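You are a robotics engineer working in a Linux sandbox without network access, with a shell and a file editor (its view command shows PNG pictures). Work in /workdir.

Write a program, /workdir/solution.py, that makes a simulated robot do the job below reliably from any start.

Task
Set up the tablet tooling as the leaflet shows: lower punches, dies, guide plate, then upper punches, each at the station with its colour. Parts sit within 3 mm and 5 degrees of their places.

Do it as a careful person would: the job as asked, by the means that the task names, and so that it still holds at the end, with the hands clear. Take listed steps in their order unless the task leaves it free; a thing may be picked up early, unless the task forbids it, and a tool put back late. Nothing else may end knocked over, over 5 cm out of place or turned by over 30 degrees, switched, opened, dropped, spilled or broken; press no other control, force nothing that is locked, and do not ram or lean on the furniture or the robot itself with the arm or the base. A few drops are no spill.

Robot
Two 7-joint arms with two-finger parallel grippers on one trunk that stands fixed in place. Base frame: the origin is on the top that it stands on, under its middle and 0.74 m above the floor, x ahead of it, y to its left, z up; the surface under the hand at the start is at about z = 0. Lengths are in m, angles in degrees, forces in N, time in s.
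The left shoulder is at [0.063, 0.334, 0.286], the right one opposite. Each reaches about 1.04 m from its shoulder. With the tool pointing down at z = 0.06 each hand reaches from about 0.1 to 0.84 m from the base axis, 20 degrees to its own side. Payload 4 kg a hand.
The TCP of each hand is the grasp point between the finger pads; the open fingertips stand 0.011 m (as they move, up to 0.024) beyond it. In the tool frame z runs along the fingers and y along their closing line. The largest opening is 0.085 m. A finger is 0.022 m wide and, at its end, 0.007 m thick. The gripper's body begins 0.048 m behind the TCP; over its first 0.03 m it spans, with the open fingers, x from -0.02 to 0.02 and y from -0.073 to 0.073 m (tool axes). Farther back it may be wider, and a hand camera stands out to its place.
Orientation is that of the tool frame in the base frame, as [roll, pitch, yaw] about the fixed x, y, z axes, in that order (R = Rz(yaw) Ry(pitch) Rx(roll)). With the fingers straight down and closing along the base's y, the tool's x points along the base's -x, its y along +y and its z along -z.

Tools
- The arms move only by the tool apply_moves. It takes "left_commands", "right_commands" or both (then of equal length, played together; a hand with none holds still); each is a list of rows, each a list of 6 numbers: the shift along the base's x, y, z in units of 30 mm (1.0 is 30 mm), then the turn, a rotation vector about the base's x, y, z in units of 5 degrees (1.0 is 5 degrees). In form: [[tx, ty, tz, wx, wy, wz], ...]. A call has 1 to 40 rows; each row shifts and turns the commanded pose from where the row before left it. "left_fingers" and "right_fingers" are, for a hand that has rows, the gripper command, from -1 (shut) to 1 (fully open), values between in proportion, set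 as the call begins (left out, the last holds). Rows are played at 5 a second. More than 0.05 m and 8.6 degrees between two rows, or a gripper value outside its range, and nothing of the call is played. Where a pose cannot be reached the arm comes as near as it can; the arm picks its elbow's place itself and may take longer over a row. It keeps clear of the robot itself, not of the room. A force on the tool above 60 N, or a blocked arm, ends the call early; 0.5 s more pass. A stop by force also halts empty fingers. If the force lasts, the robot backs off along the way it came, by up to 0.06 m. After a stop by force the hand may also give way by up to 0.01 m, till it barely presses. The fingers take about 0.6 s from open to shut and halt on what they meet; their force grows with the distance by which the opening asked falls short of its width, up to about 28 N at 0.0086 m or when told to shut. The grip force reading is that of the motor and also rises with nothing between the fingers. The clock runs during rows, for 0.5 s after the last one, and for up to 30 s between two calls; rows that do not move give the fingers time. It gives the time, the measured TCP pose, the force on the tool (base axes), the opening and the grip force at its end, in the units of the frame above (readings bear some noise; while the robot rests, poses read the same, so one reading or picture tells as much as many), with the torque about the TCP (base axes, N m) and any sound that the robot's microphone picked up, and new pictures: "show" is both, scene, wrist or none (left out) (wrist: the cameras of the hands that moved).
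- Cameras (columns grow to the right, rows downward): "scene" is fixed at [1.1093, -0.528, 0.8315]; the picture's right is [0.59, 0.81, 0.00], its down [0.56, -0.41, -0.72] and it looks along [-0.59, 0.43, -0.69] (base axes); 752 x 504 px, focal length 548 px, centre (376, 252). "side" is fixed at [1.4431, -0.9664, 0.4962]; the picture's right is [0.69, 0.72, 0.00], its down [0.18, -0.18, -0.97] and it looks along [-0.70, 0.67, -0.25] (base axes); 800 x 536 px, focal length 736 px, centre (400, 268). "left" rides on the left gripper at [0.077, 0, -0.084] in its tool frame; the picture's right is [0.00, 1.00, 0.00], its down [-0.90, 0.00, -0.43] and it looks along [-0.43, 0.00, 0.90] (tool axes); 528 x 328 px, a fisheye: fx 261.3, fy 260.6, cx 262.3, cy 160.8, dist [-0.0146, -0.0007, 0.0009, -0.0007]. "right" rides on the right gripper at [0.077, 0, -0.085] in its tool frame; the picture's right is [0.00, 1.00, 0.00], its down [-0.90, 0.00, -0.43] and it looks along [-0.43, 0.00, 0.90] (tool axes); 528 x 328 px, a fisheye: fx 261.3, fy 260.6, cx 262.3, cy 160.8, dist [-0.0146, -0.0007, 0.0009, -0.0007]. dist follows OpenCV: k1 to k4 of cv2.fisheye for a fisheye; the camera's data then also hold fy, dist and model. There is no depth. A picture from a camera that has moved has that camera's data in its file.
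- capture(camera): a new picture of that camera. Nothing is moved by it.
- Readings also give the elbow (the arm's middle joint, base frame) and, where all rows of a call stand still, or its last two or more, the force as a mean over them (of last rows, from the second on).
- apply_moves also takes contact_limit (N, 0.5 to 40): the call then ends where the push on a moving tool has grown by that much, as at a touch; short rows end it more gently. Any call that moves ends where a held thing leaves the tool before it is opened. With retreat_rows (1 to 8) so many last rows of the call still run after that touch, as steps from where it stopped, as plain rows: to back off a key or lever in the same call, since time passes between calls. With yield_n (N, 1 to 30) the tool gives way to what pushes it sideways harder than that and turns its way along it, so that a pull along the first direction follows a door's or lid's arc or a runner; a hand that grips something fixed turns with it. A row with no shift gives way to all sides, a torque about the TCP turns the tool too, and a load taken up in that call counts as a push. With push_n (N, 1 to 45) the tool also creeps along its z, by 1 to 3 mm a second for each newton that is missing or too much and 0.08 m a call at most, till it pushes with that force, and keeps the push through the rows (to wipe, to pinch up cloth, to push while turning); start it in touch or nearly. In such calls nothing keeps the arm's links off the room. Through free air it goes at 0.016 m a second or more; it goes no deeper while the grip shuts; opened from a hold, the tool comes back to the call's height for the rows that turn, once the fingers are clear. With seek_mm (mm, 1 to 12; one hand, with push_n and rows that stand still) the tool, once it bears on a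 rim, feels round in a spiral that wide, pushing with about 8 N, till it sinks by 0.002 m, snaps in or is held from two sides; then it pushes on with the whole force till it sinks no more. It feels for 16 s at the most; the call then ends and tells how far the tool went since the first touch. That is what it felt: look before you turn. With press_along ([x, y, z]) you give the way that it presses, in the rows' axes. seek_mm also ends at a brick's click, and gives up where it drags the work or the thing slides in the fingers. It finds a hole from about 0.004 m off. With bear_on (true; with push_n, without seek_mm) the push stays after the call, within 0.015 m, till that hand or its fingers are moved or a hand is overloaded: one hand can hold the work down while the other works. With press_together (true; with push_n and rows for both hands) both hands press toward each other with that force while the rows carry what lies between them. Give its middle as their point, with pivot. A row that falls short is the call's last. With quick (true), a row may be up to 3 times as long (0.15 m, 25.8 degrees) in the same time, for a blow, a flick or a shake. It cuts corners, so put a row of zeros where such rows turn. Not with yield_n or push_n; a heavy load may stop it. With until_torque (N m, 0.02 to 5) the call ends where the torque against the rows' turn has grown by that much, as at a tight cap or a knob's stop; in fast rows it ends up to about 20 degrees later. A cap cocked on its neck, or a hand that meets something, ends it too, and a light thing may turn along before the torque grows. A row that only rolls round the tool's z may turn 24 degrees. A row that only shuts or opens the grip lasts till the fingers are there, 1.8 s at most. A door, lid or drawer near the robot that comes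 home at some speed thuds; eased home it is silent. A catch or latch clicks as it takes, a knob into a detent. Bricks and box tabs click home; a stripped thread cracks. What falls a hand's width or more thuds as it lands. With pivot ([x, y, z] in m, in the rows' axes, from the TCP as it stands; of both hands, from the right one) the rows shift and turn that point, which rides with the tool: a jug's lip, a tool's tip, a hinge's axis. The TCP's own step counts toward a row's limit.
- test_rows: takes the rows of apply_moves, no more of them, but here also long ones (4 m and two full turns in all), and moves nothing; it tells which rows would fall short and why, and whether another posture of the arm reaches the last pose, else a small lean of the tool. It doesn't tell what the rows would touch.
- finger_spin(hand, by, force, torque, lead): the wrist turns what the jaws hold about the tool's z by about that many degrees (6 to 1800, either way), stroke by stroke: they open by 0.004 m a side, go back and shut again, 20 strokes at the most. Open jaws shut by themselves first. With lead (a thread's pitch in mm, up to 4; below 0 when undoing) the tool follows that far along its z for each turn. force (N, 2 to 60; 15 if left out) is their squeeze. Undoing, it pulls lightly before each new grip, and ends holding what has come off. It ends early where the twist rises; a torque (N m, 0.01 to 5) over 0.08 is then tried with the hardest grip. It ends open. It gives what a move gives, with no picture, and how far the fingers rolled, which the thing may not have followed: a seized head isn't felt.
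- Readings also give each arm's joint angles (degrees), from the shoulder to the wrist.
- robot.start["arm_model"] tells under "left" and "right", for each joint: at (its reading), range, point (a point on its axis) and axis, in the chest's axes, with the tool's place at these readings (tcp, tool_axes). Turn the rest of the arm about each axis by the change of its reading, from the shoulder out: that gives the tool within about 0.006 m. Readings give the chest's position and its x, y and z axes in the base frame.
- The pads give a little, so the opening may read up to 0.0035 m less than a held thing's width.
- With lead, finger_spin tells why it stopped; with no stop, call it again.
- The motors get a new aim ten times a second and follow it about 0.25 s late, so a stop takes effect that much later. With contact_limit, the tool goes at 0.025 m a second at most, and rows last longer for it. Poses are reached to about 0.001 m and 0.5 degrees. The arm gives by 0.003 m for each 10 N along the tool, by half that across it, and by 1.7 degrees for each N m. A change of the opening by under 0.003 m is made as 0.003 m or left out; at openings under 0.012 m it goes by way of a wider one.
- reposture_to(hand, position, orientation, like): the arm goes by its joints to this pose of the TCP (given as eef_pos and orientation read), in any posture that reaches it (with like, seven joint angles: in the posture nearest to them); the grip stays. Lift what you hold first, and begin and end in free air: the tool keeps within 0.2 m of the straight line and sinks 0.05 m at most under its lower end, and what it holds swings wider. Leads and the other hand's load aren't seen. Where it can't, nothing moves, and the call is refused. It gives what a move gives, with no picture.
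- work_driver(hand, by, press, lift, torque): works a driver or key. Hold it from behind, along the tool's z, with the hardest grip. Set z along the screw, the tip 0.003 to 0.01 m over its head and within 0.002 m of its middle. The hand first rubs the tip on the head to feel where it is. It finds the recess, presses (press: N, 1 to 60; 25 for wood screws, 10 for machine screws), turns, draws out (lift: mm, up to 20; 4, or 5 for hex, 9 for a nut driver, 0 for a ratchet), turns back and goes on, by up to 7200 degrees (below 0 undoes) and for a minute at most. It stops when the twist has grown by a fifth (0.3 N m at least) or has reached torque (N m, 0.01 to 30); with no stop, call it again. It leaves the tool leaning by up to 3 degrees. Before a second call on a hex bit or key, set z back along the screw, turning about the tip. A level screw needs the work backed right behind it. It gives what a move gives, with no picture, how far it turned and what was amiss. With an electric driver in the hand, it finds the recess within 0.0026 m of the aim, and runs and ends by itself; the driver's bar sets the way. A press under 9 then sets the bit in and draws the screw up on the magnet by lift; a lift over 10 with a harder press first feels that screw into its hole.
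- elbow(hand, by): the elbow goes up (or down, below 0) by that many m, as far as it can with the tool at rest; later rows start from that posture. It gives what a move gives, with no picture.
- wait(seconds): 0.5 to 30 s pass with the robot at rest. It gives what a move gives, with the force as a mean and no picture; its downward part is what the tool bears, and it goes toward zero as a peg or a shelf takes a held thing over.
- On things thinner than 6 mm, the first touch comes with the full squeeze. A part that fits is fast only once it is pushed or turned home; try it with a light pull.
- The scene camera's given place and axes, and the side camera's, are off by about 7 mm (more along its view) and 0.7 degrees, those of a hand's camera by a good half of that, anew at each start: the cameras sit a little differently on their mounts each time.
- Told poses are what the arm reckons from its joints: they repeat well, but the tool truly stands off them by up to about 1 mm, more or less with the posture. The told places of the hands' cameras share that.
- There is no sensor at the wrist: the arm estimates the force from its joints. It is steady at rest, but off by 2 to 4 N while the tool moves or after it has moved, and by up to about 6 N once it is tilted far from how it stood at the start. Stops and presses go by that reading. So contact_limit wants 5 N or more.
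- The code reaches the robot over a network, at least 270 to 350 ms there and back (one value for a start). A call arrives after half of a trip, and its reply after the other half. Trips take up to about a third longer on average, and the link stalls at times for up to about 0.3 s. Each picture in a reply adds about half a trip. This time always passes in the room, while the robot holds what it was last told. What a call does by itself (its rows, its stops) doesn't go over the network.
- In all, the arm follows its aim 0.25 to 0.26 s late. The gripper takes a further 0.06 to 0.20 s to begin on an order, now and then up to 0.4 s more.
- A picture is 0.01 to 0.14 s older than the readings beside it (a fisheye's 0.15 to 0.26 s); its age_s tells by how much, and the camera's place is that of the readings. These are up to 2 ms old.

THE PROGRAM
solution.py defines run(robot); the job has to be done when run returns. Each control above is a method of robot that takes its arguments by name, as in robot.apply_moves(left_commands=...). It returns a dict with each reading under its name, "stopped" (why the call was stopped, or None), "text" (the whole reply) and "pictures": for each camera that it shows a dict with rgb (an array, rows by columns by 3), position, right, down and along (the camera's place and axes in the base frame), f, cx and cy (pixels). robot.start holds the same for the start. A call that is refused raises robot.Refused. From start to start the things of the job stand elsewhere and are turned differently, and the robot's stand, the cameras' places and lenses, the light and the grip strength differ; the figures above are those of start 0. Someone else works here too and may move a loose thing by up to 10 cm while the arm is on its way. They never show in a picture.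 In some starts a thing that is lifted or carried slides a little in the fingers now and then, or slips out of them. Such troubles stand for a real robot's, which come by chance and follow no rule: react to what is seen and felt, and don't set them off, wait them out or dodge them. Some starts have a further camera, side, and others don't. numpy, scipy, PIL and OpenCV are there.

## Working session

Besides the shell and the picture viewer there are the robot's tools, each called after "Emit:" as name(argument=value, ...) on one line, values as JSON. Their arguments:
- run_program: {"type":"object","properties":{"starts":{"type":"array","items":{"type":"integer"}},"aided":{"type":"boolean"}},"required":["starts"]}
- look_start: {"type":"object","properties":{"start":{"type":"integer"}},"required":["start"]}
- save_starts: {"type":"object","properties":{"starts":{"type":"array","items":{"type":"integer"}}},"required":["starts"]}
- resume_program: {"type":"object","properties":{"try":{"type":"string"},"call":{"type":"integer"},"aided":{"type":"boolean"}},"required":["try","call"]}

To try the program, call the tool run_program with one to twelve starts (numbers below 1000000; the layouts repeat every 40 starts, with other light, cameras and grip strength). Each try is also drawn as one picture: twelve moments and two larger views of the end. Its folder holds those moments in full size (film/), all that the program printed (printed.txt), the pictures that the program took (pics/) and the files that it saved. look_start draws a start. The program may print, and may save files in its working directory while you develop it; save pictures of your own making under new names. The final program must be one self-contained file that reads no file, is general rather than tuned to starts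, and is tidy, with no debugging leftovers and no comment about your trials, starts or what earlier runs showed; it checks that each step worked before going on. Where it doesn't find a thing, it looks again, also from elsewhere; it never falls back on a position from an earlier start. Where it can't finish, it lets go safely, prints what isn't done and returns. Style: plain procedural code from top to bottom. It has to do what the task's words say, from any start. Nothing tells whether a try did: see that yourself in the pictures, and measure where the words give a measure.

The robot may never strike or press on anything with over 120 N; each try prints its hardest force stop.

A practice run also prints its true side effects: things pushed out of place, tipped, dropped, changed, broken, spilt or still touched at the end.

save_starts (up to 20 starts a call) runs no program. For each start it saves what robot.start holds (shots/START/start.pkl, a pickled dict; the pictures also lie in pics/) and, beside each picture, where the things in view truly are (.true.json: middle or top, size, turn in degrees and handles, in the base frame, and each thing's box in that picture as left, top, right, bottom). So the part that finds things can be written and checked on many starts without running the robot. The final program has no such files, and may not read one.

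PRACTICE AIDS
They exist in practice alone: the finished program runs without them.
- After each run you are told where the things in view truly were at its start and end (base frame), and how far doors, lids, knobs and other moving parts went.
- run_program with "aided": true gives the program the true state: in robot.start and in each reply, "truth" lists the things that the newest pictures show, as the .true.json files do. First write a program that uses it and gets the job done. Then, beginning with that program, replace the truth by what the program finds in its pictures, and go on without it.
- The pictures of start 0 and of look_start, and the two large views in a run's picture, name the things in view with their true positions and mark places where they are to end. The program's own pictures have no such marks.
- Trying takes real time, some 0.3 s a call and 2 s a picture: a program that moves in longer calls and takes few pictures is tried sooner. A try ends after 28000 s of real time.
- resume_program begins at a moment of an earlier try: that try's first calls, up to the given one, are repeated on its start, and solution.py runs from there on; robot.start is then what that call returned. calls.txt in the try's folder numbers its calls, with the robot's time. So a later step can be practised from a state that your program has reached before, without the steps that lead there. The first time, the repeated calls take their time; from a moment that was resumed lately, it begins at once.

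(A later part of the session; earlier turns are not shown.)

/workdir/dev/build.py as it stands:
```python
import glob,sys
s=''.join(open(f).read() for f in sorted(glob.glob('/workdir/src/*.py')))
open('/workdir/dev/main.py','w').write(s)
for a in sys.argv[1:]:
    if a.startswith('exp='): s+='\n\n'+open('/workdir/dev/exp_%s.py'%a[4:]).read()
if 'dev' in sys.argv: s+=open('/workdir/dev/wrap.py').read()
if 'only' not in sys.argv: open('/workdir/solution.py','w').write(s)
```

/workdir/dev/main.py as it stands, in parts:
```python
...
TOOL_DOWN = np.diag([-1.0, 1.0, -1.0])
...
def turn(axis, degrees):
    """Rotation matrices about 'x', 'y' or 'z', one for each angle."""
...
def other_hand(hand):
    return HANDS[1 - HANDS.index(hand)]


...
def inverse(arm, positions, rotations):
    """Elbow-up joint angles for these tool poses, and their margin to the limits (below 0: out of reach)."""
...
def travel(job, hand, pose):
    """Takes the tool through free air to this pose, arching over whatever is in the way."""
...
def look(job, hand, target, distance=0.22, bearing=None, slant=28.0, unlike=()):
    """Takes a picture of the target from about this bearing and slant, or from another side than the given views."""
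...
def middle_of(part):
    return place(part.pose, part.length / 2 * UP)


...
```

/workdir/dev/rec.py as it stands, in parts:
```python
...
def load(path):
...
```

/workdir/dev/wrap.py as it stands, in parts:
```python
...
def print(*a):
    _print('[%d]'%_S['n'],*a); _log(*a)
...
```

Emit:
run_program(starts=[1,11,18,33,37,21], aided=true)

```text
start 1: the program ran to its end; ended at 851 s after 387 calls; force stops 0; side effects: none; picture: runs/010_start1/film.png
truly, at the start (base frame, m): red lower punch middle [0.595, -0.175, 0.044], turned 90.0 degrees; red die middle [0.475, -0.103, 0.02], turned 90.0 degrees; red upper punch middle [0.435, 0.448, 0.02], turned -18.0 degrees; yellow lower punch middle [0.656, -0.021, 0.044], turned -25.0 degrees; yellow die middle [0.505, -0.266, 0.016], turned 44.0 degrees; yellow upper punch middle [0.432, 0.375, 0.057], turned 6.0 degrees; green lower punch middle [0.595, -0.309, 0.035], turned -93.0 degrees; green die middle [0.457, -0.03, 0.02], turned 9.0 degrees; green upper punch middle [0.51, 0.279, 0.057], turned 85.0 degrees; blue lower punch middle [0.657, -0.097, 0.044], turned -131.0 degrees; blue die middle [0.507, -0.165, 0.02], turned 99.0 degrees; blue upper punch middle [0.556, 0.422, 0.057], turned 73.0 degrees; punch guide plate middle [0.652, 0.343, 0.028], turned 13.0 degrees; tooling leaflet middle [0.229, 0.041, 0.133], turned 89.0 degrees; tooling head middle [0.515, 0.125, 0.074], turned 90.0 degrees; tooling kit board middle [0.535, 0.125, 0.028], turned 90.0 degrees
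truly, at the end (base frame, m): red lower punch middle [0.542, 0.098, 0.056], turned -166.0 degrees; red die middle [0.542, 0.098, 0.086], turned 133.0 degrees; red upper punch middle [0.542, 0.098, 0.138], turned -49.0 degrees; yellow lower punch middle [0.542, 0.152, 0.056], turned -74.0 degrees; yellow die middle [0.542, 0.152, 0.086], turned 179.0 degrees; yellow upper punch middle [0.542, 0.152, 0.138], turned 51.0 degrees; green lower punch middle [0.488, 0.152, 0.056], turned -148.0 degrees; green die middle [0.488, 0.152, 0.086], turned -30.0 degrees; green upper punch middle [0.488, 0.151, 0.138], turned 83.0 degrees; blue lower punch middle [0.488, 0.098, 0.056], turned -102.0 degrees; blue die middle [0.488, 0.098, 0.086], turned 158.0 degrees; blue upper punch middle [0.488, 0.098, 0.138], turned 111.0 degrees; punch guide plate middle [0.515, 0.125, 0.146], turned 0.0 degrees
[387] The tooling is set up.
[387] real 1190 cpu 97

start 11: the program ran to its end; ended at 897 s after 392 calls; force stops 0; side effects: none; picture: runs/010_start11/film.png
truly, at the start (base frame, m): red lower punch middle [0.757, -0.127, 0.044], turned 135.0 degrees; red die middle [0.623, -0.112, 0.02], turned -118.0 degrees; red upper punch middle [0.207, 0.29, 0.018], turned 70.0 degrees; yellow lower punch middle [0.647, -0.046, 0.044], turned 178.0 degrees; yellow die middle [0.675, -0.26, 0.02], turned 34.0 degrees; yellow upper punch middle [0.301, 0.159, 0.057], turned 135.0 degrees; green lower punch middle [0.759, -0.221, 0.044], turned -95.0 degrees; green die middle [0.553, -0.144, 0.02], turned -13.0 degrees; green upper punch middle [0.388, 0.076, 0.057], turned 62.0 degrees; blue lower punch middle [0.684, -0.134, 0.044], turned 118.0 degrees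; blue die middle [0.634, -0.219, 0.02], turned 12.0 degrees; blue upper punch middle [0.262, 0.198, 0.057], turned 135.0 degrees; punch guide plate middle [0.411, 0.179, 0.028], turned -138.0 degrees; tooling leaflet middle [0.276, -0.152, 0.133], turned 127.0 degrees; tooling head middle [0.488, 0.028, 0.074], turned 135.0 degrees; tooling kit board middle [0.502, 0.042, 0.028], turned 135.0 degrees
truly, at the end (base frame, m): red lower punch middle [0.526, 0.028, 0.056], turned -100.0 degrees; red die middle [0.526, 0.028, 0.086], turned -78.0 degrees; red upper punch middle [0.526, 0.028, 0.138], turned -161.0 degrees; yellow lower punch middle [0.488, 0.066, 0.056], turned 140.0 degrees; yellow die middle [0.488, 0.066, 0.086], turned 164.0 degrees; yellow upper punch middle [0.488, 0.066, 0.138], turned 82.0 degrees; green lower punch middle [0.45, 0.028, 0.056], turned -92.0 degrees; green die middle [0.45, 0.028, 0.086], turned -39.0 degrees; green upper punch middle [0.45, 0.028, 0.138], turned 101.0 degrees; blue lower punch middle [0.488, -0.009, 0.056], turned 124.0 degrees; blue die middle [0.488, -0.009, 0.086], turned 37.0 degrees; blue upper punch middle [0.488, -0.009, 0.138], turned 120.0 degrees; punch guide plate middle [0.488, 0.028, 0.146], turned -136.0 degrees
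[392] The tooling is set up.
[392] real 1280 cpu 94

start 18: the program ran to its end; ended at 949 s after 429 calls; force stops 0; side effects: none; picture: runs/010_start18/film.png
truly, at the start (base frame, m): red lower punch middle [0.574, -0.22, 0.044], turned 78.0 degrees; red die middle [0.55, -0.149, 0.02], turned -89.0 degrees; red upper punch middle [0.49, 0.417, 0.018], turned 178.0 degrees; yellow lower punch middle [0.573, -0.078, 0.044], turned -90.0 degrees; yellow die middle [0.525, -0.294, 0.02], turned 158.0 degrees; yellow upper punch middle [0.525, 0.3, 0.057], turned 90.0 degrees; green lower punch middle [0.698, -0.285, 0.044], turned -118.0 degrees; green die middle [0.502, -0.088, 0.02], turned -66.0 degrees; green upper punch middle [0.554, 0.202, 0.057], turned -27.0 degrees; blue lower punch middle [0.645, -0.125, 0.044], turned 11.0 degrees; blue die middle [0.525, -0.211, 0.02], turned 90.0 degrees; blue upper punch middle [0.525, 0.355, 0.057], turned 90.0 degrees; punch guide plate middle [0.732, 0.3, 0.027], turned -155.0 degrees; tooling leaflet middle [0.276, 0.02, 0.133], turned 103.0 degrees; tooling head middle [0.565, 0.075, 0.074], turned 90.0 degrees; tooling kit board middle [0.585, 0.075, 0.028], turned 90.0 degrees
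truly, at the end (base frame, m): red lower punch middle [0.592, 0.048, 0.056], turned 171.0 degrees; red die middle [0.592, 0.048, 0.086], turned -110.0 degrees; red upper punch middle [0.592, 0.048, 0.138], turned -18.0 degrees; yellow lower punch middle [0.592, 0.102, 0.056], turned -172.0 degrees; yellow die middle [0.592, 0.102, 0.086], turned -119.0 degrees; yellow upper punch middle [0.592, 0.102, 0.138], turned 130.0 degrees; green lower punch middle [0.538, 0.102, 0.056], turned -148.0 degrees; green die middle [0.538, 0.102, 0.086], turned -108.0 degrees; green upper punch middle [0.538, 0.102, 0.138], turned -86.0 degrees; blue lower punch middle [0.538, 0.048, 0.056], turned 4.0 degrees; blue die middle [0.538, 0.048, 0.086], turned 122.0 degrees; blue upper punch middle [0.539, 0.048, 0.138], turned 88.0 degrees; punch guide plate middle [0.565, 0.075, 0.146], turned -180.0 degrees
[103] green lower punch: it slipped out of the fingers
[216] blue die: it slipped out of the fingers
[429] The tooling is set up.
[429] real 1264 cpu 80

start 33: the program ran to its end; ended at 910 s after 403 calls; force stops 0; side effects: none; picture: runs/010_start33/film.png
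truly, at the start (base frame, m): red lower punch middle [0.661, -0.204, 0.044], turned -109.0 degrees; red die middle [0.549, -0.11, 0.02], turned 92.0 degrees; red upper punch middle [0.44, 0.428, 0.02], turned -7.0 degrees; yellow lower punch middle [0.624, -0.05, 0.044], turned 76.0 degrees; yellow die middle [0.533, -0.273, 0.02], turned 28.0 degrees; yellow upper punch middle [0.531, 0.303, 0.057], turned 49.0 degrees; green lower punch middle [0.71, -0.251, 0.009], turned -89.0 degrees; green die middle [0.466, -0.066, 0.02], turned -133.0 degrees; green upper punch middle [0.509, 0.238, 0.057], turned 179.0 degrees; blue lower punch middle [0.629, -0.15, 0.044], turned -164.0 degrees; blue die middle [0.435, -0.229, 0.02], turned 139.0 degrees; blue upper punch middle [0.437, 0.343, 0.057], turned -56.0 degrees; punch guide plate middle [0.63, 0.223, 0.028], turned 83.0 degrees; tooling leaflet middle [0.21, 0.047, 0.133], turned 81.0 degrees; tooling head middle [0.515, 0.075, 0.074], turned 90.0 degrees; tooling kit board middle [0.535, 0.075, 0.028], turned 90.0 degrees
truly, at the end (base frame, m): red lower punch middle [0.542, 0.049, 0.056], turned -4.0 degrees; red die middle [0.542, 0.049, 0.086], turned 68.0 degrees; red upper punch middle [0.542, 0.049, 0.138], turned -29.0 degrees; yellow lower punch middle [0.542, 0.102, 0.056], turned 55.0 degrees; yellow die middle [0.542, 0.102, 0.086], turned 82.0 degrees; yellow upper punch middle [0.542, 0.102, 0.139], turned 47.0 degrees; green lower punch middle [0.488, 0.102, 0.056], turned 58.0 degrees; green upper punch middle [0.488, 0.102, 0.138], turned 178.0 degrees; blue lower punch middle [0.488, 0.048, 0.056], turned -115.0 degrees; blue die middle [0.488, 0.048, 0.086], turned 112.0 degrees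; blue upper punch middle [0.488, 0.048, 0.138], turned 5.0 degrees; punch guide plate middle [0.515, 0.075, 0.146], turned 91.0 degrees
[185] yellow die: it has moved
[403] The tooling is set up.
[403] real 1206 cpu 68

start 37: the program ran to its end; ended at 1257 s after 564 calls; force stops 0; side effects: none; picture: runs/010_start37/film.png
truly, at the start (base frame, m): red lower punch middle [0.72, -0.19, 0.044], turned -74.0 degrees; red die middle [0.58, -0.126, 0.02], turned -12.0 degrees; red upper punch middle [0.482, 0.394, 0.02], turned 4.0 degrees; yellow lower punch middle [0.669, -0.056, 0.044], turned -14.0 degrees; yellow die middle [0.51, -0.236, 0.02], turned 48.0 degrees; yellow upper punch middle [0.525, 0.3, 0.057], turned 90.0 degrees; green lower punch middle [0.722, -0.243, 0.044], turned 176.0 degrees; green die middle [0.49, -0.067, 0.02], turned -13.0 degrees; green upper punch middle [0.482, 0.247, 0.057], turned 121.0 degrees; blue lower punch middle [0.708, -0.145, 0.044], turned 115.0 degrees; blue die middle [0.575, -0.213, 0.02], turned 140.0 degrees; blue upper punch middle [0.57, 0.357, 0.057], turned 66.0 degrees; punch guide plate middle [0.661, 0.327, 0.028], turned -94.0 degrees; tooling leaflet middle [0.296, 0.001, 0.133], turned 99.0 degrees; tooling head middle [0.565, 0.075, 0.074], turned 90.0 degrees; tooling kit board middle [0.585, 0.075, 0.028], turned 90.0 degrees
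truly, at the end (base frame, m): red lower punch middle [0.592, 0.048, 0.056], turned 34.0 degrees; red die middle [0.592, 0.048, 0.086], turned -25.0 degrees; red upper punch middle [0.484, 0.394, 0.02], turned -15.0 degrees; yellow lower punch middle [0.592, 0.102, 0.056], turned -98.0 degrees; yellow die middle [0.592, 0.102, 0.086], turned -21.0 degrees; yellow upper punch middle [0.592, 0.102, 0.138], turned 128.0 degrees; green lower punch middle [0.538, 0.102, 0.056], turned 144.0 degrees; green die middle [0.539, 0.102, 0.086], turned -27.0 degrees; green upper punch middle [0.539, 0.102, 0.138], turned 119.0 degrees; blue lower punch middle [0.538, 0.048, 0.056], turned 131.0 degrees; blue die middle [0.538, 0.048, 0.086], turned -134.0 degrees; blue upper punch middle [0.538, 0.048, 0.138], turned 59.0 degrees; punch guide plate middle [0.565, 0.075, 0.146], turned -90.0 degrees
[224] blue die: it slipped out of the fingers
[360] blue upper punch: it slipped out of the fingers
[423] red upper punch: it slipped out of the fingers
[443] red upper punch: the fingers did not shut on it
[563] Stopped: the red upper punch could not be seated.
[564] Not done: red upper punch
[564] real 1621 cpu 153

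start 21: the program ran to its end; ended at 940 s after 419 calls; force stops 0; side effects: none; picture: runs/010_start21/film.png
truly, at the start (base frame, m): red lower punch middle [0.555, -0.153, 0.044], turned -66.0 degrees; red die middle [0.437, -0.099, 0.02], turned -37.0 degrees; red upper punch middle [0.52, 0.436, 0.019], turned 155.0 degrees; yellow lower punch middle [0.637, -0.03, 0.044], turned -68.0 degrees; yellow die middle [0.515, -0.242, 0.02], turned -144.0 degrees; yellow upper punch middle [0.562, 0.352, 0.019], turned 111.0 degrees; green lower punch middle [0.531, -0.194, 0.044], turned -79.0 degrees; green die middle [0.49, -0.025, 0.02], turned 176.0 degrees; green upper punch middle [0.47, 0.251, 0.057], turned -72.0 degrees; blue lower punch middle [0.539, -0.093, 0.044], turned 176.0 degrees; blue die middle [0.472, -0.153, 0.02], turned 178.0 degrees; blue upper punch middle [0.475, 0.405, 0.057], turned 90.0 degrees; punch guide plate middle [0.688, 0.366, 0.026], turned -65.0 degrees; tooling leaflet middle [0.229, 0.041, 0.133], turned 99.0 degrees; tooling head middle [0.515, 0.125, 0.074], turned 90.0 degrees
truly, at the end (base frame, m): red lower punch middle [0.542, 0.098, 0.056], turned 35.0 degrees; red die middle [0.542, 0.098, 0.086], turned 16.0 degrees; red upper punch middle [0.542, 0.098, 0.138], turned -1.0 degrees; yellow lower punch middle [0.542, 0.152, 0.056], turned -98.0 degrees; yellow die middle [0.542, 0.152, 0.086], turned -78.0 degrees; yellow upper punch middle [0.543, 0.152, 0.138], turned 89.0 degrees; green lower punch middle [0.488, 0.152, 0.056], turned -79.0 degrees; green die middle [0.488, 0.152, 0.086], turned -137.0 degrees; green upper punch middle [0.488, 0.152, 0.138], turned -111.0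 degrees; blue lower punch middle [0.488, 0.098, 0.056], turned -161.0 degrees; blue die middle [0.488, 0.098, 0.086], turned -73.0 degrees; blue upper punch middle [0.488, 0.098, 0.138], turned 144.0 degrees; punch guide plate middle [0.515, 0.125, 0.146], turned -90.0 degrees
[419] The tooling is set up.
[419] real 1263 cpu 88
```

```bash
cd /workdir; for k in 1 11 18 33 37 21; do echo "== $k"; grep -E "red upper|SLID|REFUSED|slipped|held thing|Stopped" runs/010_start$k/log.txt | cut -c1-190; done
```

```text
== 1
[80 t=216]     green lower punch SLID 1 views m=0.69 at [486.  152.3 181.2] tilt 1.9 moved [-2.   0.8 -8.3] ERR [-2.   0.3 -5.8] tilt 0 (80)
[325 t=706]     red upper punch locate m=0.71 at [436.4 446.9  19.9] tilt 86.5 moved [ 1.8 -0.3  0.5] ERR [ 0.4 -0.1 -0.1] tilt 87 (325)
[325 t=706]     red upper punch plan shift left 30.1  at [436.4 446.9  19.9] tilt 86.5 moved [0. 0. 0.] ERR [ 0.4 -0.1 -0.1] tilt 87 (325)
[329 t=721]     red upper punch last look 0.77 m=0.74 at [436.6 446.8  19.8] tilt 87.5 moved [ 0.2 -0.1 -0.1] ERR [ 0.6 -0.2 -0.2] tilt 87 (329)
[332 t=727]     red upper punch grip 24.9 of 25.0  at [436.6 446.8  19.8] tilt 87.5 moved [0. 0. 0.] ERR [ 0.6 -0.2 -0.2] tilt 87 (329)
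[336 t=742]     red upper punch set down  at [594.9 245.2  22.5] tilt 90.2 moved [0. 0. 0.] ERR [ 158.9 -201.8    2.5] tilt 87 (329)
[348 t=762]     red upper punch locate m=0.69 at [593.4 244.   19.1] tilt 86.1 moved [-0.2  0.   0.5] ERR [-0.6 -2.  -0.9] tilt 87 (348)
[348 t=762]     red upper punch plan pass left 10.3  at [593.4 244.   19.1] tilt 86.1 moved [0. 0. 0.] ERR [-0.6 -2.  -0.9] tilt 87 (348)
[352 t=771]     red upper punch last look 0.68 m=0.71 at [593.3 243.9  19.7] tilt 86.7 moved [-0.1 -0.1  0.7] ERR [-0.7 -2.1 -0.3] tilt 87 (352)
[355 t=778]     red upper punch grip 18.7 of 19.6  at [593.3 243.9  19.7] tilt 86.7 moved [0. 0. 0.] ERR [-0.7 -2.1 -0.3] tilt 87 (352)
[361 t=794]     red upper punch in hand kept 0.66 m=0.73 at [ 3.804e+02 -2.000e-01  2.671e+02] tilt 0.2 moved [0. 0. 0.] ERR [-0.6 -0.2  0.1] tilt 1 (361)
[365 t=803]     red upper punch offered m=0.74 at [3.806e+02 1.000e-01 2.675e+02] tilt 1.0 moved [0.4 0.3 0.1] ERR [-0.4  0.1 -0.5] tilt 1 (365)
[369 t=810]     red upper punch last look 0.71 m=0.74 at [3.806e+02 1.000e-01 2.674e+02] tilt 1.0 moved [-0.   0.  -0.1] ERR [-0.4  0.1 -0.6] tilt 1 (369)
[372 t=817]     red upper punch grip 24.4 of 25.0  at [3.807e+02 1.000e-01 2.674e+02] tilt 1.0 moved [0. 0. 0.] ERR [-0.3  0.1 -0.6] tilt 1 (369)
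[377 t=829]     red upper punch in hand kept 0.74 m=0.76 at [541.6  97.4 251.9] tilt 0.2 moved [0. 0. 0.] ERR [ 0.6  0.4 -1.1] tilt 1 (377)
[380 t=836]     red upper punch lowered, short -0.4 drop 0.0 F [-0.2, -0.3, 3.9]  at [542.   98.2 138.1] tilt 0.1 moved [0. 0. 0.] ERR [   1.     1.2 -114.9] tilt 1 (377)
[385 t=845]     red upper punch felt True -0.8  at [541.7  97.7 138.5] tilt 0.0 moved [0. 0. 0.] ERR [   0.7    0.7 -114.5] tilt 1 (377)
== 11
[88 t=248]     blue lower punch SLID 2 views m=0.69 at [488.1 -10.2 190.5] tilt 0.1 moved [ 0.2 -0.5  0.7] ERR [ 0.1 -0.2  1.5] tilt 0 (85)
[330 t=741]     yellow upper punch SLID 2 views m=0.77 at [488.7  66.9 248.9] tilt 1.0 moved [ 0.2  0.2 -3.5] ERR [ 0.7 -0.1 -1.1] tilt 0 (327)
[346 t=777]     red upper punch locate m=0.73 at [207.2 289.8  17.8] tilt 84.2 moved [-0.4  0.3  2.6] ERR [ 0.2 -0.2 -0.2] tilt 85 (346)
[346 t=777]     red upper punch plan pass right 15.5  at [207.2 289.8  17.8] tilt 84.2 moved [0. 0. 0.] ERR [ 0.2 -0.2 -0.2] tilt 85 (346)
[351 t=791]     red upper punch last look 0.80 m=0.75 at [207.1 289.8  18.1] tilt 84.0 moved [-0.1  0.1  0.3] ERR [ 0.1 -0.2  0.1] tilt 85 (351)
[354 t=798]     red upper punch grip 7.9 of 8.0  at [207.1 289.8  18.1] tilt 84.0 moved [0. 0. 0.] ERR [ 0.1 -0.2  0.1] tilt 85 (351)
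[359 t=815]     red upper punch in hand kept 0.13 m=0.82 at [590.  -80.1 217.3] tilt 0.2 moved [0. 0. 0.] ERR [ -1.  -10.1  -0.7] tilt 13 (359)
[362 t=830]     red upper punch SLID 2 views m=0.78 at [591.1 -70.5 217.2] tilt 12.6 moved [ 1.1  9.6 -0.2] ERR [ 0.1 -0.5 -0.8] tilt 13 (361)
[365 t=833]     red upper punch in hand kept 0.79 m=0.82 at [589.5 -80.  217.5] tilt 0.2 moved [0. 0. 0.] ERR [ 0.5  0.  -0.5] tilt 1 (365)
[369 t=844]     red upper punch offered m=0.78 at [590.2 -80.1 217.4] tilt 0.6 moved [ 0.6 -0.1  0.1] ERR [ 1.2 -0.1 -0.6] tilt 1 (369)
[373 t=854]     red upper punch last look 0.71 m=0.77 at [590.3 -80.  218. ] tilt 0.8 moved [0.1 0.1 0.6] ERR [1.3 0.  0. ] tilt 1 (373)
[376 t=861]     red upper punch grip 24.8 of 25.0  at [590.3 -80.  217.9] tilt 0.8 moved [0. 0. 0.] ERR [ 1.3  0.  -0.1] tilt 1 (373)
[382 t=875]     red upper punch in hand kept 0.70 m=0.75 at [526.2  28.9 251.8] tilt 0.2 moved [0. 0. 0.] ERR [ 1.2  0.9 -0.2] tilt 1 (382)
[385 t=882]     red upper punch lowered, short -0.1 drop 0.0 F [-1.5, 0.3, 2.6]  at [526.7  28.  138.4] tilt 0.1 moved [0. 0. 0.] ERR [   1.7   -0.  -113.6] tilt 1 (382)
[390 t=891]     red upper punch felt True -0.2  at [526.5  28.3 138.5] tilt 0.0 moved [0. 0. 0.] ERR [   1.5    0.3 -113.5] tilt 1 (382)
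== 18
[60 t=180]     blue lower punch SLID 2 views m=0.70 at [537.8  48.2 190.3] tilt 1.0 moved [0.4 0.4 0.4] ERR [-0.2 -0.8  0.3] tilt 0 (59)
[103 t=267] reposture_to ['heard: thud', 'stopped (right hand): the held thing left the tool; the commanded pose is now the measured one']
[103 t=267] green lower punch: it slipped out of the fingers
[216 t=499] apply_moves ['heard: thud', 'stopped in row 6 (right hand): the held thing left the tool; the commanded pose is now the measured one']
[216 t=499] blue die: it slipped out of the fingers
[367 t=794]     red upper punch locate m=0.74 at [490.2 416.5  18.1] tilt 90.0 moved [-0.1 -0.8  1.2] ERR [ 0.2 -0.5  0.1] tilt 90 (367)
[367 t=794]     red upper punch plan shift left 17.5  at [490.2 416.5  18.1] tilt 90.0 moved [0. 0. 0.] ERR [ 0.2 -0.5  0.1] tilt 90 (367)
[371 t=813]     red upper punch last look 0.78 m=0.77 at [490.  416.6  18.4] tilt 90.1 moved [-0.3  0.1  0.3] ERR [-0.  -0.4  0.4] tilt 90 (371)
[374 t=819]     red upper punch grip 24.8 of 25.0  at [490.  416.6  18.4] tilt 90.1 moved [0. 0. 0.] ERR [-0.  -0.4  0.4] tilt 90 (371)
[378 t=835]     red upper punch set down  at [644.5 194.7  21.4] tilt 90.0 moved [0. 0. 0.] ERR [ 154.5 -222.3    3.4] tilt 90 (371)
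[390 t=858]     red upper punch locate m=0.66 at [644.2 194.8  19.2] tilt 85.6 moved [0.3 1.1 0.1] ERR [ 0.2 -0.2 -0.8] tilt 87 (390)
[390 t=858]     red upper punch plan pass left 10.3  at [644.2 194.8  19.2] tilt 85.6 moved [0. 0. 0.] ERR [ 0.2 -0.2 -0.8] tilt 87 (390)
[394 t=868]     red upper punch last look 0.65 m=0.68 at [644.4 194.8  19.4] tilt 86.8 moved [0.2 0.  0.3] ERR [ 0.4 -0.2 -0.6] tilt 87 (394)
[397 t=875]     red upper punch grip 18.9 of 19.6  at [644.4 194.8  19.4] tilt 86.8 moved [0. 0. 0.] ERR [ 0.4 -0.2 -0.6] tilt 87 (394)
[403 t=890]     red upper punch in hand kept 0.64 m=0.73 at [4.497e+02 2.000e-01 2.664e+02] tilt 0.0 moved [0. 0. 0.] ERR [-0.3 -0.8 -0.6] tilt 1 (403)
[407 t=899]     red upper punch offered m=0.78 at [4.497e+02 1.000e-01 2.672e+02] tilt 0.8 moved [ 0.   0.  -0.1] ERR [-0.3 -0.9  0.2] tilt 1 (407)
[411 t=908]     red upper punch last look 0.73 m=0.77 at [4.497e+02 1.000e-01 2.673e+02] tilt 0.9 moved [-0.   0.   0.1] ERR [-0.3 -0.9  0.3] tilt 1 (411)
[414 t=914]     red upper punch grip 24.8 of 25.0  at [449.7   0.  267.2] tilt 0.9 moved [0. 0. 0.] ERR [-0.3 -1.   0.2] tilt 1 (411)
[419 t=927]     red upper punch in hand kept 0.76 m=0.81 at [591.1  48.  252. ] tilt 0.3 moved [0. 0. 0.] ERR [-0.9 -0.   0. ] tilt 1 (419)
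[422 t=934]     red upper punch lowered, short 0.1 drop 0.0 F [1.8, -0.4, 4.7]  at [591.6  48.1 138.6] tilt 0.3 moved [0. 0. 0.] ERR [-4.000e-01  1.000e-01 -1.134e+02] tilt 1 (419)
[427 t=943]     red upper punch felt True -0.3  at [591.1  48.1 138.5] tilt 0.0 moved [0. 0. 0.] ERR [-9.000e-01  1.000e-01 -1.135e+02] tilt 1 (419)
== 33
[281 t=653]     guide plate SLID 2 views m=0.68 at [516.2  74.7 173. ] tilt 0.4 moved [ 0.8 -0.4 -0.6] ERR [ 0.2 -0.3  0. ] tilt 0 (281)
[330 t=756]     green upper punch SLID 2 views m=0.81 at [489.  102.2 252. ] tilt 0.1 moved [ 0.4  0.1 -0.5] ERR [ 0.   0.2 -0. ] tilt 0 (327)
[365 t=826]     red upper punch locate m=0.73 at [440.4 427.8  20.1] tilt 88.0 moved [-0.8 -0.2  0.8] ERR [ 0.4 -0.2  0.1] tilt 87 (365)
[365 t=826]     red upper punch plan pass left 12.6  at [440.4 427.8  20.1] tilt 88.0 moved [0. 0. 0.] ERR [ 0.4 -0.2  0.1] tilt 87 (365)
[369 t=834]     red upper punch last look 0.75 m=0.74 at [440.2 428.   20.4] tilt 88.2 moved [-0.2  0.2  0.4] ERR [0.2 0.  0.4] tilt 87 (369)
[372 t=841]     red upper punch grip 8.1 of 8.0  at [440.2 428.   20.4] tilt 88.2 moved [0. 0. 0.] ERR [0.2 0.  0.4] tilt 87 (369)
[377 t=851]     red upper punch in hand kept 0.61 m=0.65 at [379.8  -0.  267.2] tilt 0.1 moved [0. 0. 0.] ERR [-0.2  1.  -0.8] tilt 1 (377)
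[381 t=861]     red upper punch offered m=0.73 at [380.5  -1.7 268.4] tilt 1.4 moved [ 0.7 -1.7  1.1] ERR [ 0.5 -0.7 -0.6] tilt 1 (381)
[385 t=869]     red upper punch last look 0.73 m=0.75 at [380.5  -1.5 268.4] tilt 1.2 moved [ 0.   0.2 -0. ] ERR [ 0.5 -0.5 -0.6] tilt 1 (385)
[388 t=876]     red upper punch grip 24.5 of 25.0  at [380.5  -1.5 268.3] tilt 1.2 moved [0. 0. 0.] ERR [ 0.5 -0.5 -0.7] tilt 1 (385)
[393 t=888]     red upper punch in hand kept 0.76 m=0.77 at [542.4  47.5 252.5] tilt 0.1 moved [0. 0. 0.] ERR [ 0.4 -0.5 -0.5] tilt 1 (393)
[396 t=895]     red upper punch lowered, short -0.0 drop 0.0 F [-1.1, 0.3, 3.2]  at [542.8  48.  138.5] tilt 0.2 moved [0. 0. 0.] ERR [   0.8    0.  -114.5] tilt 1 (393)
[401 t=904]     red upper punch felt True -0.3  at [542.2  48.1 138.5] tilt 0.0 moved [0. 0. 0.] ERR [ 2.000e-01  1.000e-01 -1.145e+02] tilt 1 (393)
== 37
[105 t=255] REFUSED reposture_to it found no way there; nothing moved
[107 t=258] REFUSED reposture_to it found no way there; nothing moved
[109 t=261] REFUSED reposture_to it found no way there; nothing moved
[112 t=266] REFUSED reposture_to it found no way there; nothing moved
[114 t=268] REFUSED reposture_to it found no way there; nothing moved
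[116 t=269] REFUSED reposture_to it found no way there; nothing moved
[117 t=269] REFUSED reposture_to it found no way there; nothing moved
[119 t=271] REFUSED reposture_to it found no way there; nothing moved
[120 t=271] REFUSED reposture_to it found no way there; nothing moved
[121 t=271] REFUSED reposture_to it found no way there; nothing moved
[122 t=271] REFUSED reposture_to it found no way there; nothing moved
[123 t=271] REFUSED reposture_to it found no way there; nothing moved
[126 t=283]     red lower punch SLID 1 views m=0.78 at [593.   46.7 189.9] tilt 0.9 moved [ 1.  -0.9 -0.1] ERR [ 1.  -0.3 -0.1] tilt 0 (103)
[156 t=359]     yellow lower punch SLID 2 views m=0.71 at [593.9 102.7 190.3] tilt 0.9 moved [0.  0.8 0.4] ERR [0.9 0.7 0.3] tilt 1 (153)
[224 t=483] reposture_to ['heard: thud', 'stopped (right hand): the held thing left the tool; the commanded pose is now the measured one']
[224 t=483] blue die: it slipped out of the fingers
[360 t=768] reposture_to ['heard: thud', 'stopped (left hand): the held thing left the tool; the commanded pose is now the measured one']
[360 t=768] blue upper punch: it slipped out of the fingers
[415 t=899]     red upper punch locate m=0.72 at [484.2 394.4  19.5] tilt 88.7 moved [ 0.9 -0.2  1.6] ERR [ 1.2  0.4 -0.5] tilt 87 (415)
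[415 t=899]     red upper punch plan pass left 23.5  at [484.2 394.4  19.5] tilt 88.7 moved [0. 0. 0.] ERR [ 1.2  0.4 -0.5] tilt 87 (415)
[419 t=914]     red upper punch last look 0.70 m=0.74 at [484.1 394.4  19.6] tilt 88.6 moved [-0.   0.   0.1] ERR [ 1.1  0.4 -0.4] tilt 87 (419)
[422 t=920]     red upper punch grip 7.3 of 8.0  at [484.1 394.4  19.6] tilt 88.6 moved [0. 0. 0.] ERR [ 1.1  0.4 -0.4] tilt 87 (419)
[423 t=922] apply_moves ['stopped in row 3 (left hand): the held thing left the tool; the commanded pose is now the measured one']
[423 t=922] red upper punch: it slipped out of the fingers
[436 t=954]     red upper punch locate m=0.72 at [486.  393.6  19.8] tilt 88.4 moved [0.  0.2 0.1] ERR [ 1.   0.6 -0.2] tilt 87 (436)
[436 t=954]     red upper punch plan pass left 27.1  at [486.  393.6  19.8] tilt 88.4 moved [0. 0. 0.] ERR [ 1.   0.6 -0.2] tilt 87 (436)
[440 t=967]     red upper punch last look 0.79 m=0.76 at [485.9 393.6  20. ] tilt 88.2 moved [-0.1  0.   0.2] ERR [ 0.9  0.6 -0. ] tilt 87 (440)
[443 t=972]     red upper punch grip 0.0 of 8.0  at [485.9 393.6  20. ] tilt 88.2 moved [0. 0. 0.] ERR [ 0.9  0.6 -0. ] tilt 87 (440)
[443 t=972] red upper punch: the fingers did not shut on it
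[563 t=1252] Stopped: the red upper punch could not be seated.
[564 t=1257] Not done: red upper punch
== 21
[251 t=553]     guide plate SLID 2 views m=0.62 at [515.4 124.6 174.1] tilt 0.7 moved [ 1.1 -0.9  0.1] ERR [-0.6 -0.4  0.1] tilt 1 (248)
[322 t=687] REFUSED reposture_to it found no way there; nothing moved
[356 t=779]     red upper punch locate m=0.70 at [518.8 436.1  19.3] tilt 87.1 moved [ 0.6 -0.4  0.8] ERR [-1.2  0.1  0.3] tilt 87 (356)
[356 t=779]     red upper punch plan shift left 18.6  at [518.8 436.1  19.3] tilt 87.1 moved [0. 0. 0.] ERR [-1.2  0.1  0.3] tilt 87 (356)
[360 t=790]     red upper punch last look 0.70 m=0.71 at [518.7 436.   19.1] tilt 87.1 moved [-0.1 -0.  -0.2] ERR [-1.3  0.   0.1] tilt 87 (360)
[363 t=796]     red upper punch grip 24.8 of 25.0  at [518.7 436.   19.1] tilt 87.1 moved [0. 0. 0.] ERR [-1.3  0.   0.1] tilt 87 (360)
[367 t=812]     red upper punch set down  at [596.5 245.2  21.7] tilt 90.1 moved [0. 0. 0.] ERR [  76.5 -190.8    2.7] tilt 87 (360)
[380 t=840]     red upper punch locate m=0.70 at [592.2 239.9  19.6] tilt 87.8 moved [0.2 0.4 0.9] ERR [-1.8  0.9 -0.4] tilt 87 (380)
[380 t=840]     red upper punch plan pass left 10.5  at [592.2 239.9  19.6] tilt 87.8 moved [0. 0. 0.] ERR [-1.8  0.9 -0.4] tilt 87 (380)
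[384 t=849]     red upper punch last look 0.67 m=0.68 at [592.1 239.6  19.3] tilt 87.0 moved [-0.1 -0.3 -0.4] ERR [-1.9  0.6 -0.7] tilt 87 (384)
[387 t=856]     red upper punch grip 18.8 of 19.6  at [592.1 239.6  19.3] tilt 87.0 moved [0. 0. 0.] ERR [-1.9  0.6 -0.7] tilt 87 (384)
[393 t=870]     red upper punch in hand kept 0.75 m=0.78 at [5.903e+02 2.000e-01 2.675e+02] tilt 0.2 moved [0. 0. 0.] ERR [-0.7  1.2 -0.5] tilt 0 (393)
[397 t=882]     red upper punch offered m=0.77 at [ 5.912e+02 -3.000e-01  2.688e+02] tilt 0.8 moved [ 1.  -0.5  1.1] ERR [ 0.2  0.7 -0.2] tilt 0 (397)
[401 t=898]     red upper punch last look 0.73 m=0.77 at [ 5.913e+02 -4.000e-01  2.688e+02] tilt 0.6 moved [ 0.1 -0.1 -0. ] ERR [ 0.3  0.6 -0.2] tilt 0 (401)
[404 t=904]     red upper punch grip 24.4 of 25.0  at [ 5.913e+02 -5.000e-01  2.687e+02] tilt 0.6 moved [0. 0. 0.] ERR [ 0.3  0.5 -0.3] tilt 0 (401)
[409 t=918]     red upper punch in hand kept 0.72 m=0.79 at [542.8  99.  252.7] tilt 0.3 moved [0. 0. 0.] ERR [ 0.8  1.  -0.3] tilt 1 (409)
[412 t=925]     red upper punch lowered, short 0.1 drop 0.0 F [-0.8, 0.7, 2.1]  at [543.6  98.9 138.6] tilt 0.3 moved [0. 0. 0.] ERR [   1.6    0.9 -114.4] tilt 1 (409)
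[417 t=934]     red upper punch felt True 0.5  at [543.1  98.5 139. ] tilt 0.0 moved [0. 0. 0.] ERR [   1.1    0.5 -114. ] tilt 1 (409)
```

```bash
cd /workdir && for k in 18 37; do echo "== $k"; grep -E -B3 -A9 "slipped" runs/010_start$k/log.txt | grep -v "red upper" | grep -v REFUSED | cut -c1-170; done; grep -h "in hand kept" runs/010_*/log.txt | sed -E 's/.*\] +([a-z ]+) in hand kept ([0-9.]+) m=([0-9.]+).*ERR (.*)/\2 \3 \1 \4/' | sort | head -40
```

```text
== 18
[97 t=256]     green lower punch last look 0.80 m=0.78 at [ 697.4 -285.2   44.1] tilt 0.0 moved [-0.3  0.2  0.1] ERR [-0.6 -0.2  0.1] tilt 0 (97)
[100 t=262]     green lower punch grip 11.6 of 12.0  at [ 697.4 -285.2   44.1] tilt 0.0 moved [0. 0. 0.] ERR [-0.6 -0.2  0.1] tilt 0 (97)
[103 t=267] reposture_to ['heard: thud', 'stopped (right hand): the held thing left the tool; the commanded pose is now the measured one']
[103 t=267] green lower punch: it slipped out of the fingers
[113 t=293]     yellow lower punch locate m=0.61 at [572.4 -78.7  44. ] tilt 0.0 moved [ 0.2 -0.6  0. ] ERR [-0.6 -0.7  0. ] tilt 0 (113)
[113 t=293]     yellow lower punch plan seat left 1.7  at [572.4 -78.7  44. ] tilt 0.0 moved [0. 0. 0.] ERR [-0.6 -0.7  0. ] tilt 0 (113)
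[117 t=302]     yellow lower punch last look 0.57 m=0.60 at [572.5 -78.4  44.1] tilt 0.0 moved [0.1 0.3 0.1] ERR [-0.5 -0.4  0.1] tilt 0 (117)
[120 t=308]     yellow lower punch grip 10.0 of 10.0  at [572.5 -78.4  44.1] tilt 0.0 moved [0. 0. 0.] ERR [-0.5 -0.4  0.1] tilt 0 (117)
[125 t=319]     yellow lower punch in hand kept 0.65 m=0.72 at [591.8 101.  189.9] tilt 0.1 moved [0. 0. 0.] ERR [-0.2 -0.  -0.1] tilt 0 (125)
[128 t=326]     yellow lower punch lowered, short -0.1 drop 15.9 F [2.2, 1.2, -0.7]  at [591.6 101.6  71.9] tilt 0.1 moved [0. 0. 0.] ERR [  -0.4    0.6 -118.1] tilt 0 (1
[133 t=336]     yellow lower punch felt True -0.3  at [591.9 101.6  56. ] tilt 0.0 moved [0. 0. 0.] ERR [-1.00e-01  6.00e-01 -1.34e+02] tilt 0 (125)
[137 t=348]     green lower punch locate m=0.76 at [ 698.4 -247.4   44. ] tilt 0.0 moved [ 0.5 -0.  -0. ] ERR [-0.6 -0.4  0. ] tilt 0 (137)
[137 t=348]     green lower punch plan seat right 1.5  at [ 698.4 -247.4   44. ] tilt 0.0 moved [0. 0. 0.] ERR [-0.6 -0.4  0. ] tilt 0 (137)
--
[211 t=490]     blue die last look 0.77 m=0.80 at [ 524.5 -211.4   20.1] tilt 0.0 moved [-0.3 -0.   0. ] ERR [-0.5 -0.4  0.1] tilt 0 (211)
[214 t=496]     blue die grip 29.3 of 30.0  at [ 524.5 -211.4   20.1] tilt 0.0 moved [0. 0. 0.] ERR [-0.5 -0.4  0.1] tilt 0 (211)
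[216 t=499] apply_moves ['heard: thud', 'stopped in row 6 (right hand): the held thing left the tool; the commanded pose is now the measured one']
[216 t=499] blue die: it slipped out of the fingers
[227 t=521]     yellow die locate m=0.74 at [ 524.2 -294.    20. ] tilt 0.0 moved [-0.4 -0.3  0.2] ERR [-0.8 -0.   0. ] tilt 0 (227)
[227 t=521]     yellow die plan seat right 1.9  at [ 524.2 -294.    20. ] tilt 0.0 moved [0. 0. 0.] ERR [-0.8 -0.   0. ] tilt 0 (227)
[231 t=528]     yellow die last look 0.82 m=0.80 at [ 524.3 -294.1   20.1] tilt 0.0 moved [ 0. -0.  0.] ERR [-0.7 -0.1  0.1] tilt 0 (231)
[234 t=534]     yellow die grip 29.3 of 30.0  at [ 524.3 -294.1   20.1] tilt 0.0 moved [0. 0. 0.] ERR [-0.7 -0.1  0.1] tilt 0 (231)
[238 t=542]     yellow die in hand kept 0.79 m=0.82 at [590.6 101.9 166.4] tilt 0.1 moved [0. 0. 0.] ERR [-0.4 -0.1  0.4] tilt 0 (238)
[241 t=547]     yellow die lowered, short 0.1 drop 3.8 F [1.5, 0.1, 1.5]  at [591.2 101.7  89.9] tilt 0.1 moved [0. 0. 0.] ERR [  0.2  -0.3 -76.1] tilt 0 (238)
[246 t=556]     yellow die felt True -0.4  at [591.2 101.8  86. ] tilt 0.0 moved [0. 0. 0.] ERR [  0.2  -0.2 -80. ] tilt 0 (238)
[250 t=562]     blue die locate m=0.82 at [ 524.1 -211.3   20. ] tilt 0.0 moved [-0.5 -0.5 -0. ] ERR [-0.9 -0.3  0. ] tilt 0 (250)
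[250 t=562]     blue die plan seat right 0.6  at [ 524.1 -211.3   20. ] tilt 0.0 moved [0. 0. 0.] ERR [-0.9 -0.3  0. ] tilt 0 (250)
== 37
[218 t=471]     blue die last look 0.79 m=0.80 at [ 575.1 -212.8   20. ] tilt 0.0 moved [ 0. -0.  0.] ERR [0.1 0.2 0. ] tilt 0 (218)
[221 t=477]     blue die grip 29.2 of 30.0  at [ 575.1 -212.8   20. ] tilt 0.0 moved [0. 0. 0.] ERR [0.1 0.2 0. ] tilt 0 (218)
[224 t=483] reposture_to ['heard: thud', 'stopped (right hand): the held thing left the tool; the commanded pose is now the measured one']
[224 t=483] blue die: it slipped out of the fingers
[236 t=512]     yellow die locate m=0.73 at [ 511.4 -236.2   20. ] tilt 0.0 moved [ 1.  -0.7  0.3] ERR [ 1.4 -0.2  0. ] tilt 0 (236)
[236 t=512]     yellow die plan seat left 1.7  at [ 511.4 -236.2   20. ] tilt 0.0 moved [0. 0. 0.] ERR [ 1.4 -0.2  0. ] tilt 0 (236)
[240 t=523]     yellow die last look 0.78 m=0.77 at [ 511.2 -236.3   20.2] tilt 0.0 moved [-0.2 -0.1  0.1] ERR [ 1.2 -0.3  0.2] tilt 0 (240)
[243 t=529]     yellow die grip 29.2 of 30.0  at [ 511.2 -236.3   20.2] tilt 0.0 moved [0. 0. 0.] ERR [ 1.2 -0.3  0.2] tilt 0 (240)
[248 t=539]     yellow die in hand kept 0.75 m=0.76 at [593.4 101.4 166.2] tilt 0.2 moved [0. 0. 0.] ERR [ 0.4 -0.6  0.2] tilt 0 (248)
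[251 t=545]     yellow die lowered, short -0.7 drop 4.0 F [-3.4, -0.1, -0.4]  at [592.9 101.9  89.3] tilt 0.2 moved [0. 0. 0.] ERR [ -0.1  -0.1 -76.7] tilt 0 (248)
[256 t=553]     yellow die felt True 0.1  at [593.1 101.7  86.1] tilt 0.0 moved [0. 0. 0.] ERR [  0.1  -0.3 -79.9] tilt 0 (248)
[260 t=565]     blue die locate m=0.78 at [ 582.3 -161.3   20. ] tilt 0.0 moved [-0.2 -0.4  0. ] ERR [ 0.3 -0.3  0. ] tilt 0 (260)
[260 t=565]     blue die plan seat right 0.7  at [ 582.3 -161.3   20. ] tilt 0.0 moved [0. 0. 0.] ERR [ 0.3 -0.3  0. ] tilt 0 (260)
--
[354 t=757]     blue upper punch last look 0.74 m=0.76 at [571.1 357.3  56.4] tilt 0.0 moved [-0.2 -0.2 -0.1] ERR [ 1.1  0.3 -0.6] tilt 0 (354)
[357 t=763]     blue upper punch grip 24.3 of 25.0  at [571.1 357.3  56.4] tilt 0.0 moved [0. 0. 0.] ERR [ 1.1  0.3 -0.6] tilt 0 (354)
[360 t=768] reposture_to ['heard: thud', 'stopped (left hand): the held thing left the tool; the commanded pose is now the measured one']
[360 t=768] blue upper punch: it slipped out of the fingers
[372 t=797]     blue upper punch locate m=0.75 at [637.  267.2  19.2] tilt 86.0 moved [ 1.2 -0.5 -1.1] ERR [ 1.   0.2 -0.8] tilt 87 (372)
[372 t=797]     blue upper punch plan pass left 10.4  at [637.  267.2  19.2] tilt 86.0 moved [0. 0. 0.] ERR [ 1.   0.2 -0.8] tilt 87 (372)
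[376 t=808]     blue upper punch last look 0.67 m=0.73 at [637.4 267.2  19.7] tilt 86.8 moved [ 0.3 -0.   0.5] ERR [ 1.4  0.2 -0.3] tilt 87 (376)
[379 t=814]     blue upper punch grip 18.9 of 19.6  at [637.4 267.2  19.7] tilt 86.8 moved [0. 0. 0.] ERR [ 1.4  0.2 -0.3] tilt 87 (376)
[385 t=828]     blue upper punch in hand kept 0.66 m=0.75 at [4.505e+02 2.000e-01 2.671e+02] tilt 0.1 moved [0. 0. 0.] ERR [-0.5 -0.8  0.1] tilt 0 (385)
[389 t=837]     blue upper punch offered m=0.79 at [451.7   0.6 268. ] tilt 0.1 moved [1.3 0.4 0.5] ERR [ 0.7 -0.4 -0. ] tilt 0 (389)
[393 t=846]     blue upper punch last look 0.77 m=0.79 at [451.7   0.6 268. ] tilt 0.2 moved [-0.  0.  0.] ERR [ 0.7 -0.4  0. ] tilt 0 (393)
[396 t=852]     blue upper punch grip 24.3 of 25.0  at [451.7   0.6 268. ] tilt 0.2 moved [0. 0. 0.] ERR [ 0.7 -0.4  0. ] tilt 0 (393)
[401 t=864]     blue upper punch in hand kept 0.75 m=0.77 at [538.8  47.6 253.1] tilt 0.1 moved [0. 0. 0.] ERR [ 0.8 -0.4  1.1] tilt 0 (401)
--
[423 t=922] apply_moves ['stopped in row 3 (left hand): the held thing left the tool; the commanded pose is now the measured one']
[564 t=1257] real 1621 cpu 153
0.13 0.82 red upper punch [ -1.  -10.1  -0.7] tilt 13 (359)
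0.48 0.77 red lower punch [-0.3  0.7  0.1] tilt 0 (103)
0.49 0.63 guide plate [-1.8  1.4  0.4] tilt 1 (244)
0.52 0.69 blue lower punch [-1.1  0.3  0.5] tilt 0 (57)
0.53 0.71 blue lower punch [-0.7  0.4 -0.3] tilt 0 (81)
0.54 0.71 yellow lower punch [ 0.6 -0.1 -0.2] tilt 1 (149)
0.54 0.77 yellow upper punch [ 0.5 -1.   2.7] tilt 0 (323)
0.56 0.69 green lower punch [ 0.  -0.4  2.5] tilt 0 (80)
0.56 0.70 guide plate [-1.  -0.3  0.8] tilt 0 (277)
0.57 0.66 yellow lower punch [-0.3  0.2  0.7] tilt 0 (126)
0.57 0.67 guide plate [-0.1  0.2  0.2] tilt 0 (244)
0.60 0.66 guide plate [ 0.1 -0.2 -0.9] tilt 0 (251)
0.61 0.65 red upper punch [-0.2  1.  -0.8] tilt 1 (377)
0.61 0.71 yellow lower punch [-1.7 -0.6 -0. ] tilt 0 (126)
0.62 0.68 guide plate [-0.9 -0.5  0.3] tilt 1 (287)
0.63 0.70 blue lower punch [-0.2 -0.4  0.6] tilt 1 (57)
0.63 0.71 green lower punch [-0.6  0.4  3.3] tilt 1 (58)
0.63 0.74 green lower punch [-1.1  0.8 -0.2] tilt 0 (149)
0.64 0.65 blue lower punch [-0.2 -1.   0.6] tilt 1 (57)
0.64 0.69 yellow lower punch [-0.2  0.4 -0.1] tilt 1 (112)
0.64 0.73 red upper punch [-0.3 -0.8 -0.6] tilt 1 (403)
0.65 0.68 red lower punch [ 0.6 -0.8  1.5] tilt 0 (103)
0.65 0.68 red lower punch [0.1 0.1 0.2] tilt 0 (79)
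0.65 0.70 blue lower punch [-1.2  0.1 -0.1] tilt 1 (57)
0.65 0.72 yellow lower punch [-0.2 -0.  -0.1] tilt 0 (125)
0.65 0.73 yellow lower punch [-0.6 -0.   0.4] tilt 1 (102)
0.65 0.74 green lower punch [ 0.3 -0.1  0.9] tilt 2 (145)
0.66 0.73 red upper punch [-0.6 -0.2  0.1] tilt 1 (361)
0.66 0.75 blue upper punch [-0.5 -0.8  0.1] tilt 0 (385)
0.67 0.78 green upper punch [0.2 0.2 0.9] tilt 0 (317)
0.68 0.71 guide plate [ 0.9  1.1 -0.4] tilt 0 (295)
0.68 0.73 blue lower punch [-0.   0.7  0.3] tilt 0 (57)
0.68 0.76 blue die [-0.9  1.   0.3] tilt 0 (195)
0.69 0.73 red die [-0.7  0.9 -0.2] tilt 0 (173)
0.69 0.73 yellow upper punch [ 0.8  0.6 -0. ] tilt 0 (342)
0.69 0.76 blue upper punch [-0.2  0.6  0.6] tilt 0 (297)
0.69 0.76 green die [-1.   0.1 -0.5] tilt 0 (150)
0.69 0.80 green die [-0.4  0.7 -0.3] tilt 0 (169)
0.69 0.81 green upper punch [-0.6 -0.4  0.6] tilt 0 (325)
0.70 0.74 green lower punch [-0.3 -0.   1.1] tilt 1 (80)
```

```bash
cd /workdir && cat > dev/exp_under.py <<'E'
def run(robot):
    import pickle
    job,hand,_=[c for c in pickle.load(open('/workdir/runs/009_start0/inhand.pkl','rb')) if 'die' in c[0].held[c[1]].name][0]
    job.robot=robot; part=job.held[hand]
    R=turn('z',90)@turn('y',90)@TOOL_DOWN
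    for R in (R,R@turn('z',180)):
        print(R[:,2],inverse(job.arms[hand],np.array([.45,.08,.3]),R))
        if travel(job,hand,(np.array([.45,.08,.3]),R)): break
    print(look(job,other_hand(hand),middle_of(part),0.17,-90,62)!=[])
E
python3 dev/build.py dev exp=under
```

```text
(no output)
```

Emit:
resume_program(try="009_start0", call=172)

```text
start 0: the program ran to its end; ended at 416 s after 3 calls; force stops 0; side effects: wt die green is still touched; picture: runs/011_start0/film.png
truly, at the start (base frame, m): red lower punch middle [0.712, -0.312, 0.01], turned 95.0 degrees; red die middle [0.54, -0.269, 0.02], turned 164.0 degrees; red upper punch middle [0.538, 0.343, 0.019], turned -38.0 degrees; yellow lower punch middle [0.665, -0.184, 0.044], turned -98.0 degrees; yellow die middle [0.507, -0.414, 0.017], turned -80.0 degrees; yellow upper punch middle [0.432, 0.222, 0.057], turned 162.0 degrees; green lower punch middle [0.605, -0.435, 0.035], turned -24.0 degrees; green die middle [0.452, -0.165, 0.02], turned 165.0 degrees; green upper punch middle [0.462, 0.089, 0.057], turned 108.0 degrees; blue lower punch middle [0.657, -0.236, 0.044], turned 165.0 degrees; blue die middle [0.543, -0.322, 0.02], turned -63.0 degrees; blue upper punch middle [0.475, 0.255, 0.057], turned 90.0 degrees; punch guide plate middle [0.579, 0.205, 0.028], turned -93.0 degrees; tooling leaflet middle [0.25, -0.069, 0.133], turned 95.0 degrees; tooling head middle [0.515, -0.025, 0.074], turned 90.0 degrees; tooling kit board middle [0.535, -0.025, 0.028], turned 90.0 degrees
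truly, at the end (base frame, m): red lower punch middle [0.542, -0.051, 0.056], turned -57.0 degrees; red die middle [0.54, -0.269, 0.02], turned 164.0 degrees; red upper punch middle [0.538, 0.343, 0.019], turned -38.0 degrees; yellow lower punch middle [0.542, 0.002, 0.056], turned -128.0 degrees; yellow die middle [0.507, -0.414, 0.017], turned -80.0 degrees; yellow upper punch middle [0.432, 0.222, 0.057], turned 162.0 degrees; green lower punch middle [0.488, 0.002, 0.056], turned -31.0 degrees; green die middle [0.45, 0.055, 0.3], turned 180.0 degrees; green upper punch middle [0.462, 0.089, 0.057], turned 108.0 degrees; blue lower punch middle [0.488, -0.052, 0.056], turned -172.0 degrees; blue die middle [0.543, -0.322, 0.02], turned -63.0 degrees; blue upper punch middle [0.475, 0.255, 0.057], turned 90.0 degrees; punch guide plate middle [0.579, 0.205, 0.028], turned -93.0 degrees; tooling head middle [0.515, -0.025, 0.074], turned 90.0 degrees; tooling kit board middle [0.535, -0.025, 0.028], turned 90.0 degrees; tooling leaflet middle [0.25, -0.069, 0.133], turned 95.0 degrees
[0] [-6.123234e-17 -1.000000e+00 -6.123234e-17] (array([ -8.66442066,  42.69256139,   0.        , 117.03024939,
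       -81.86512046,  92.99268994, 159.93566825]), np.float64(8.064331754052233))
[3] True
[3] real 24 cpu 0
```

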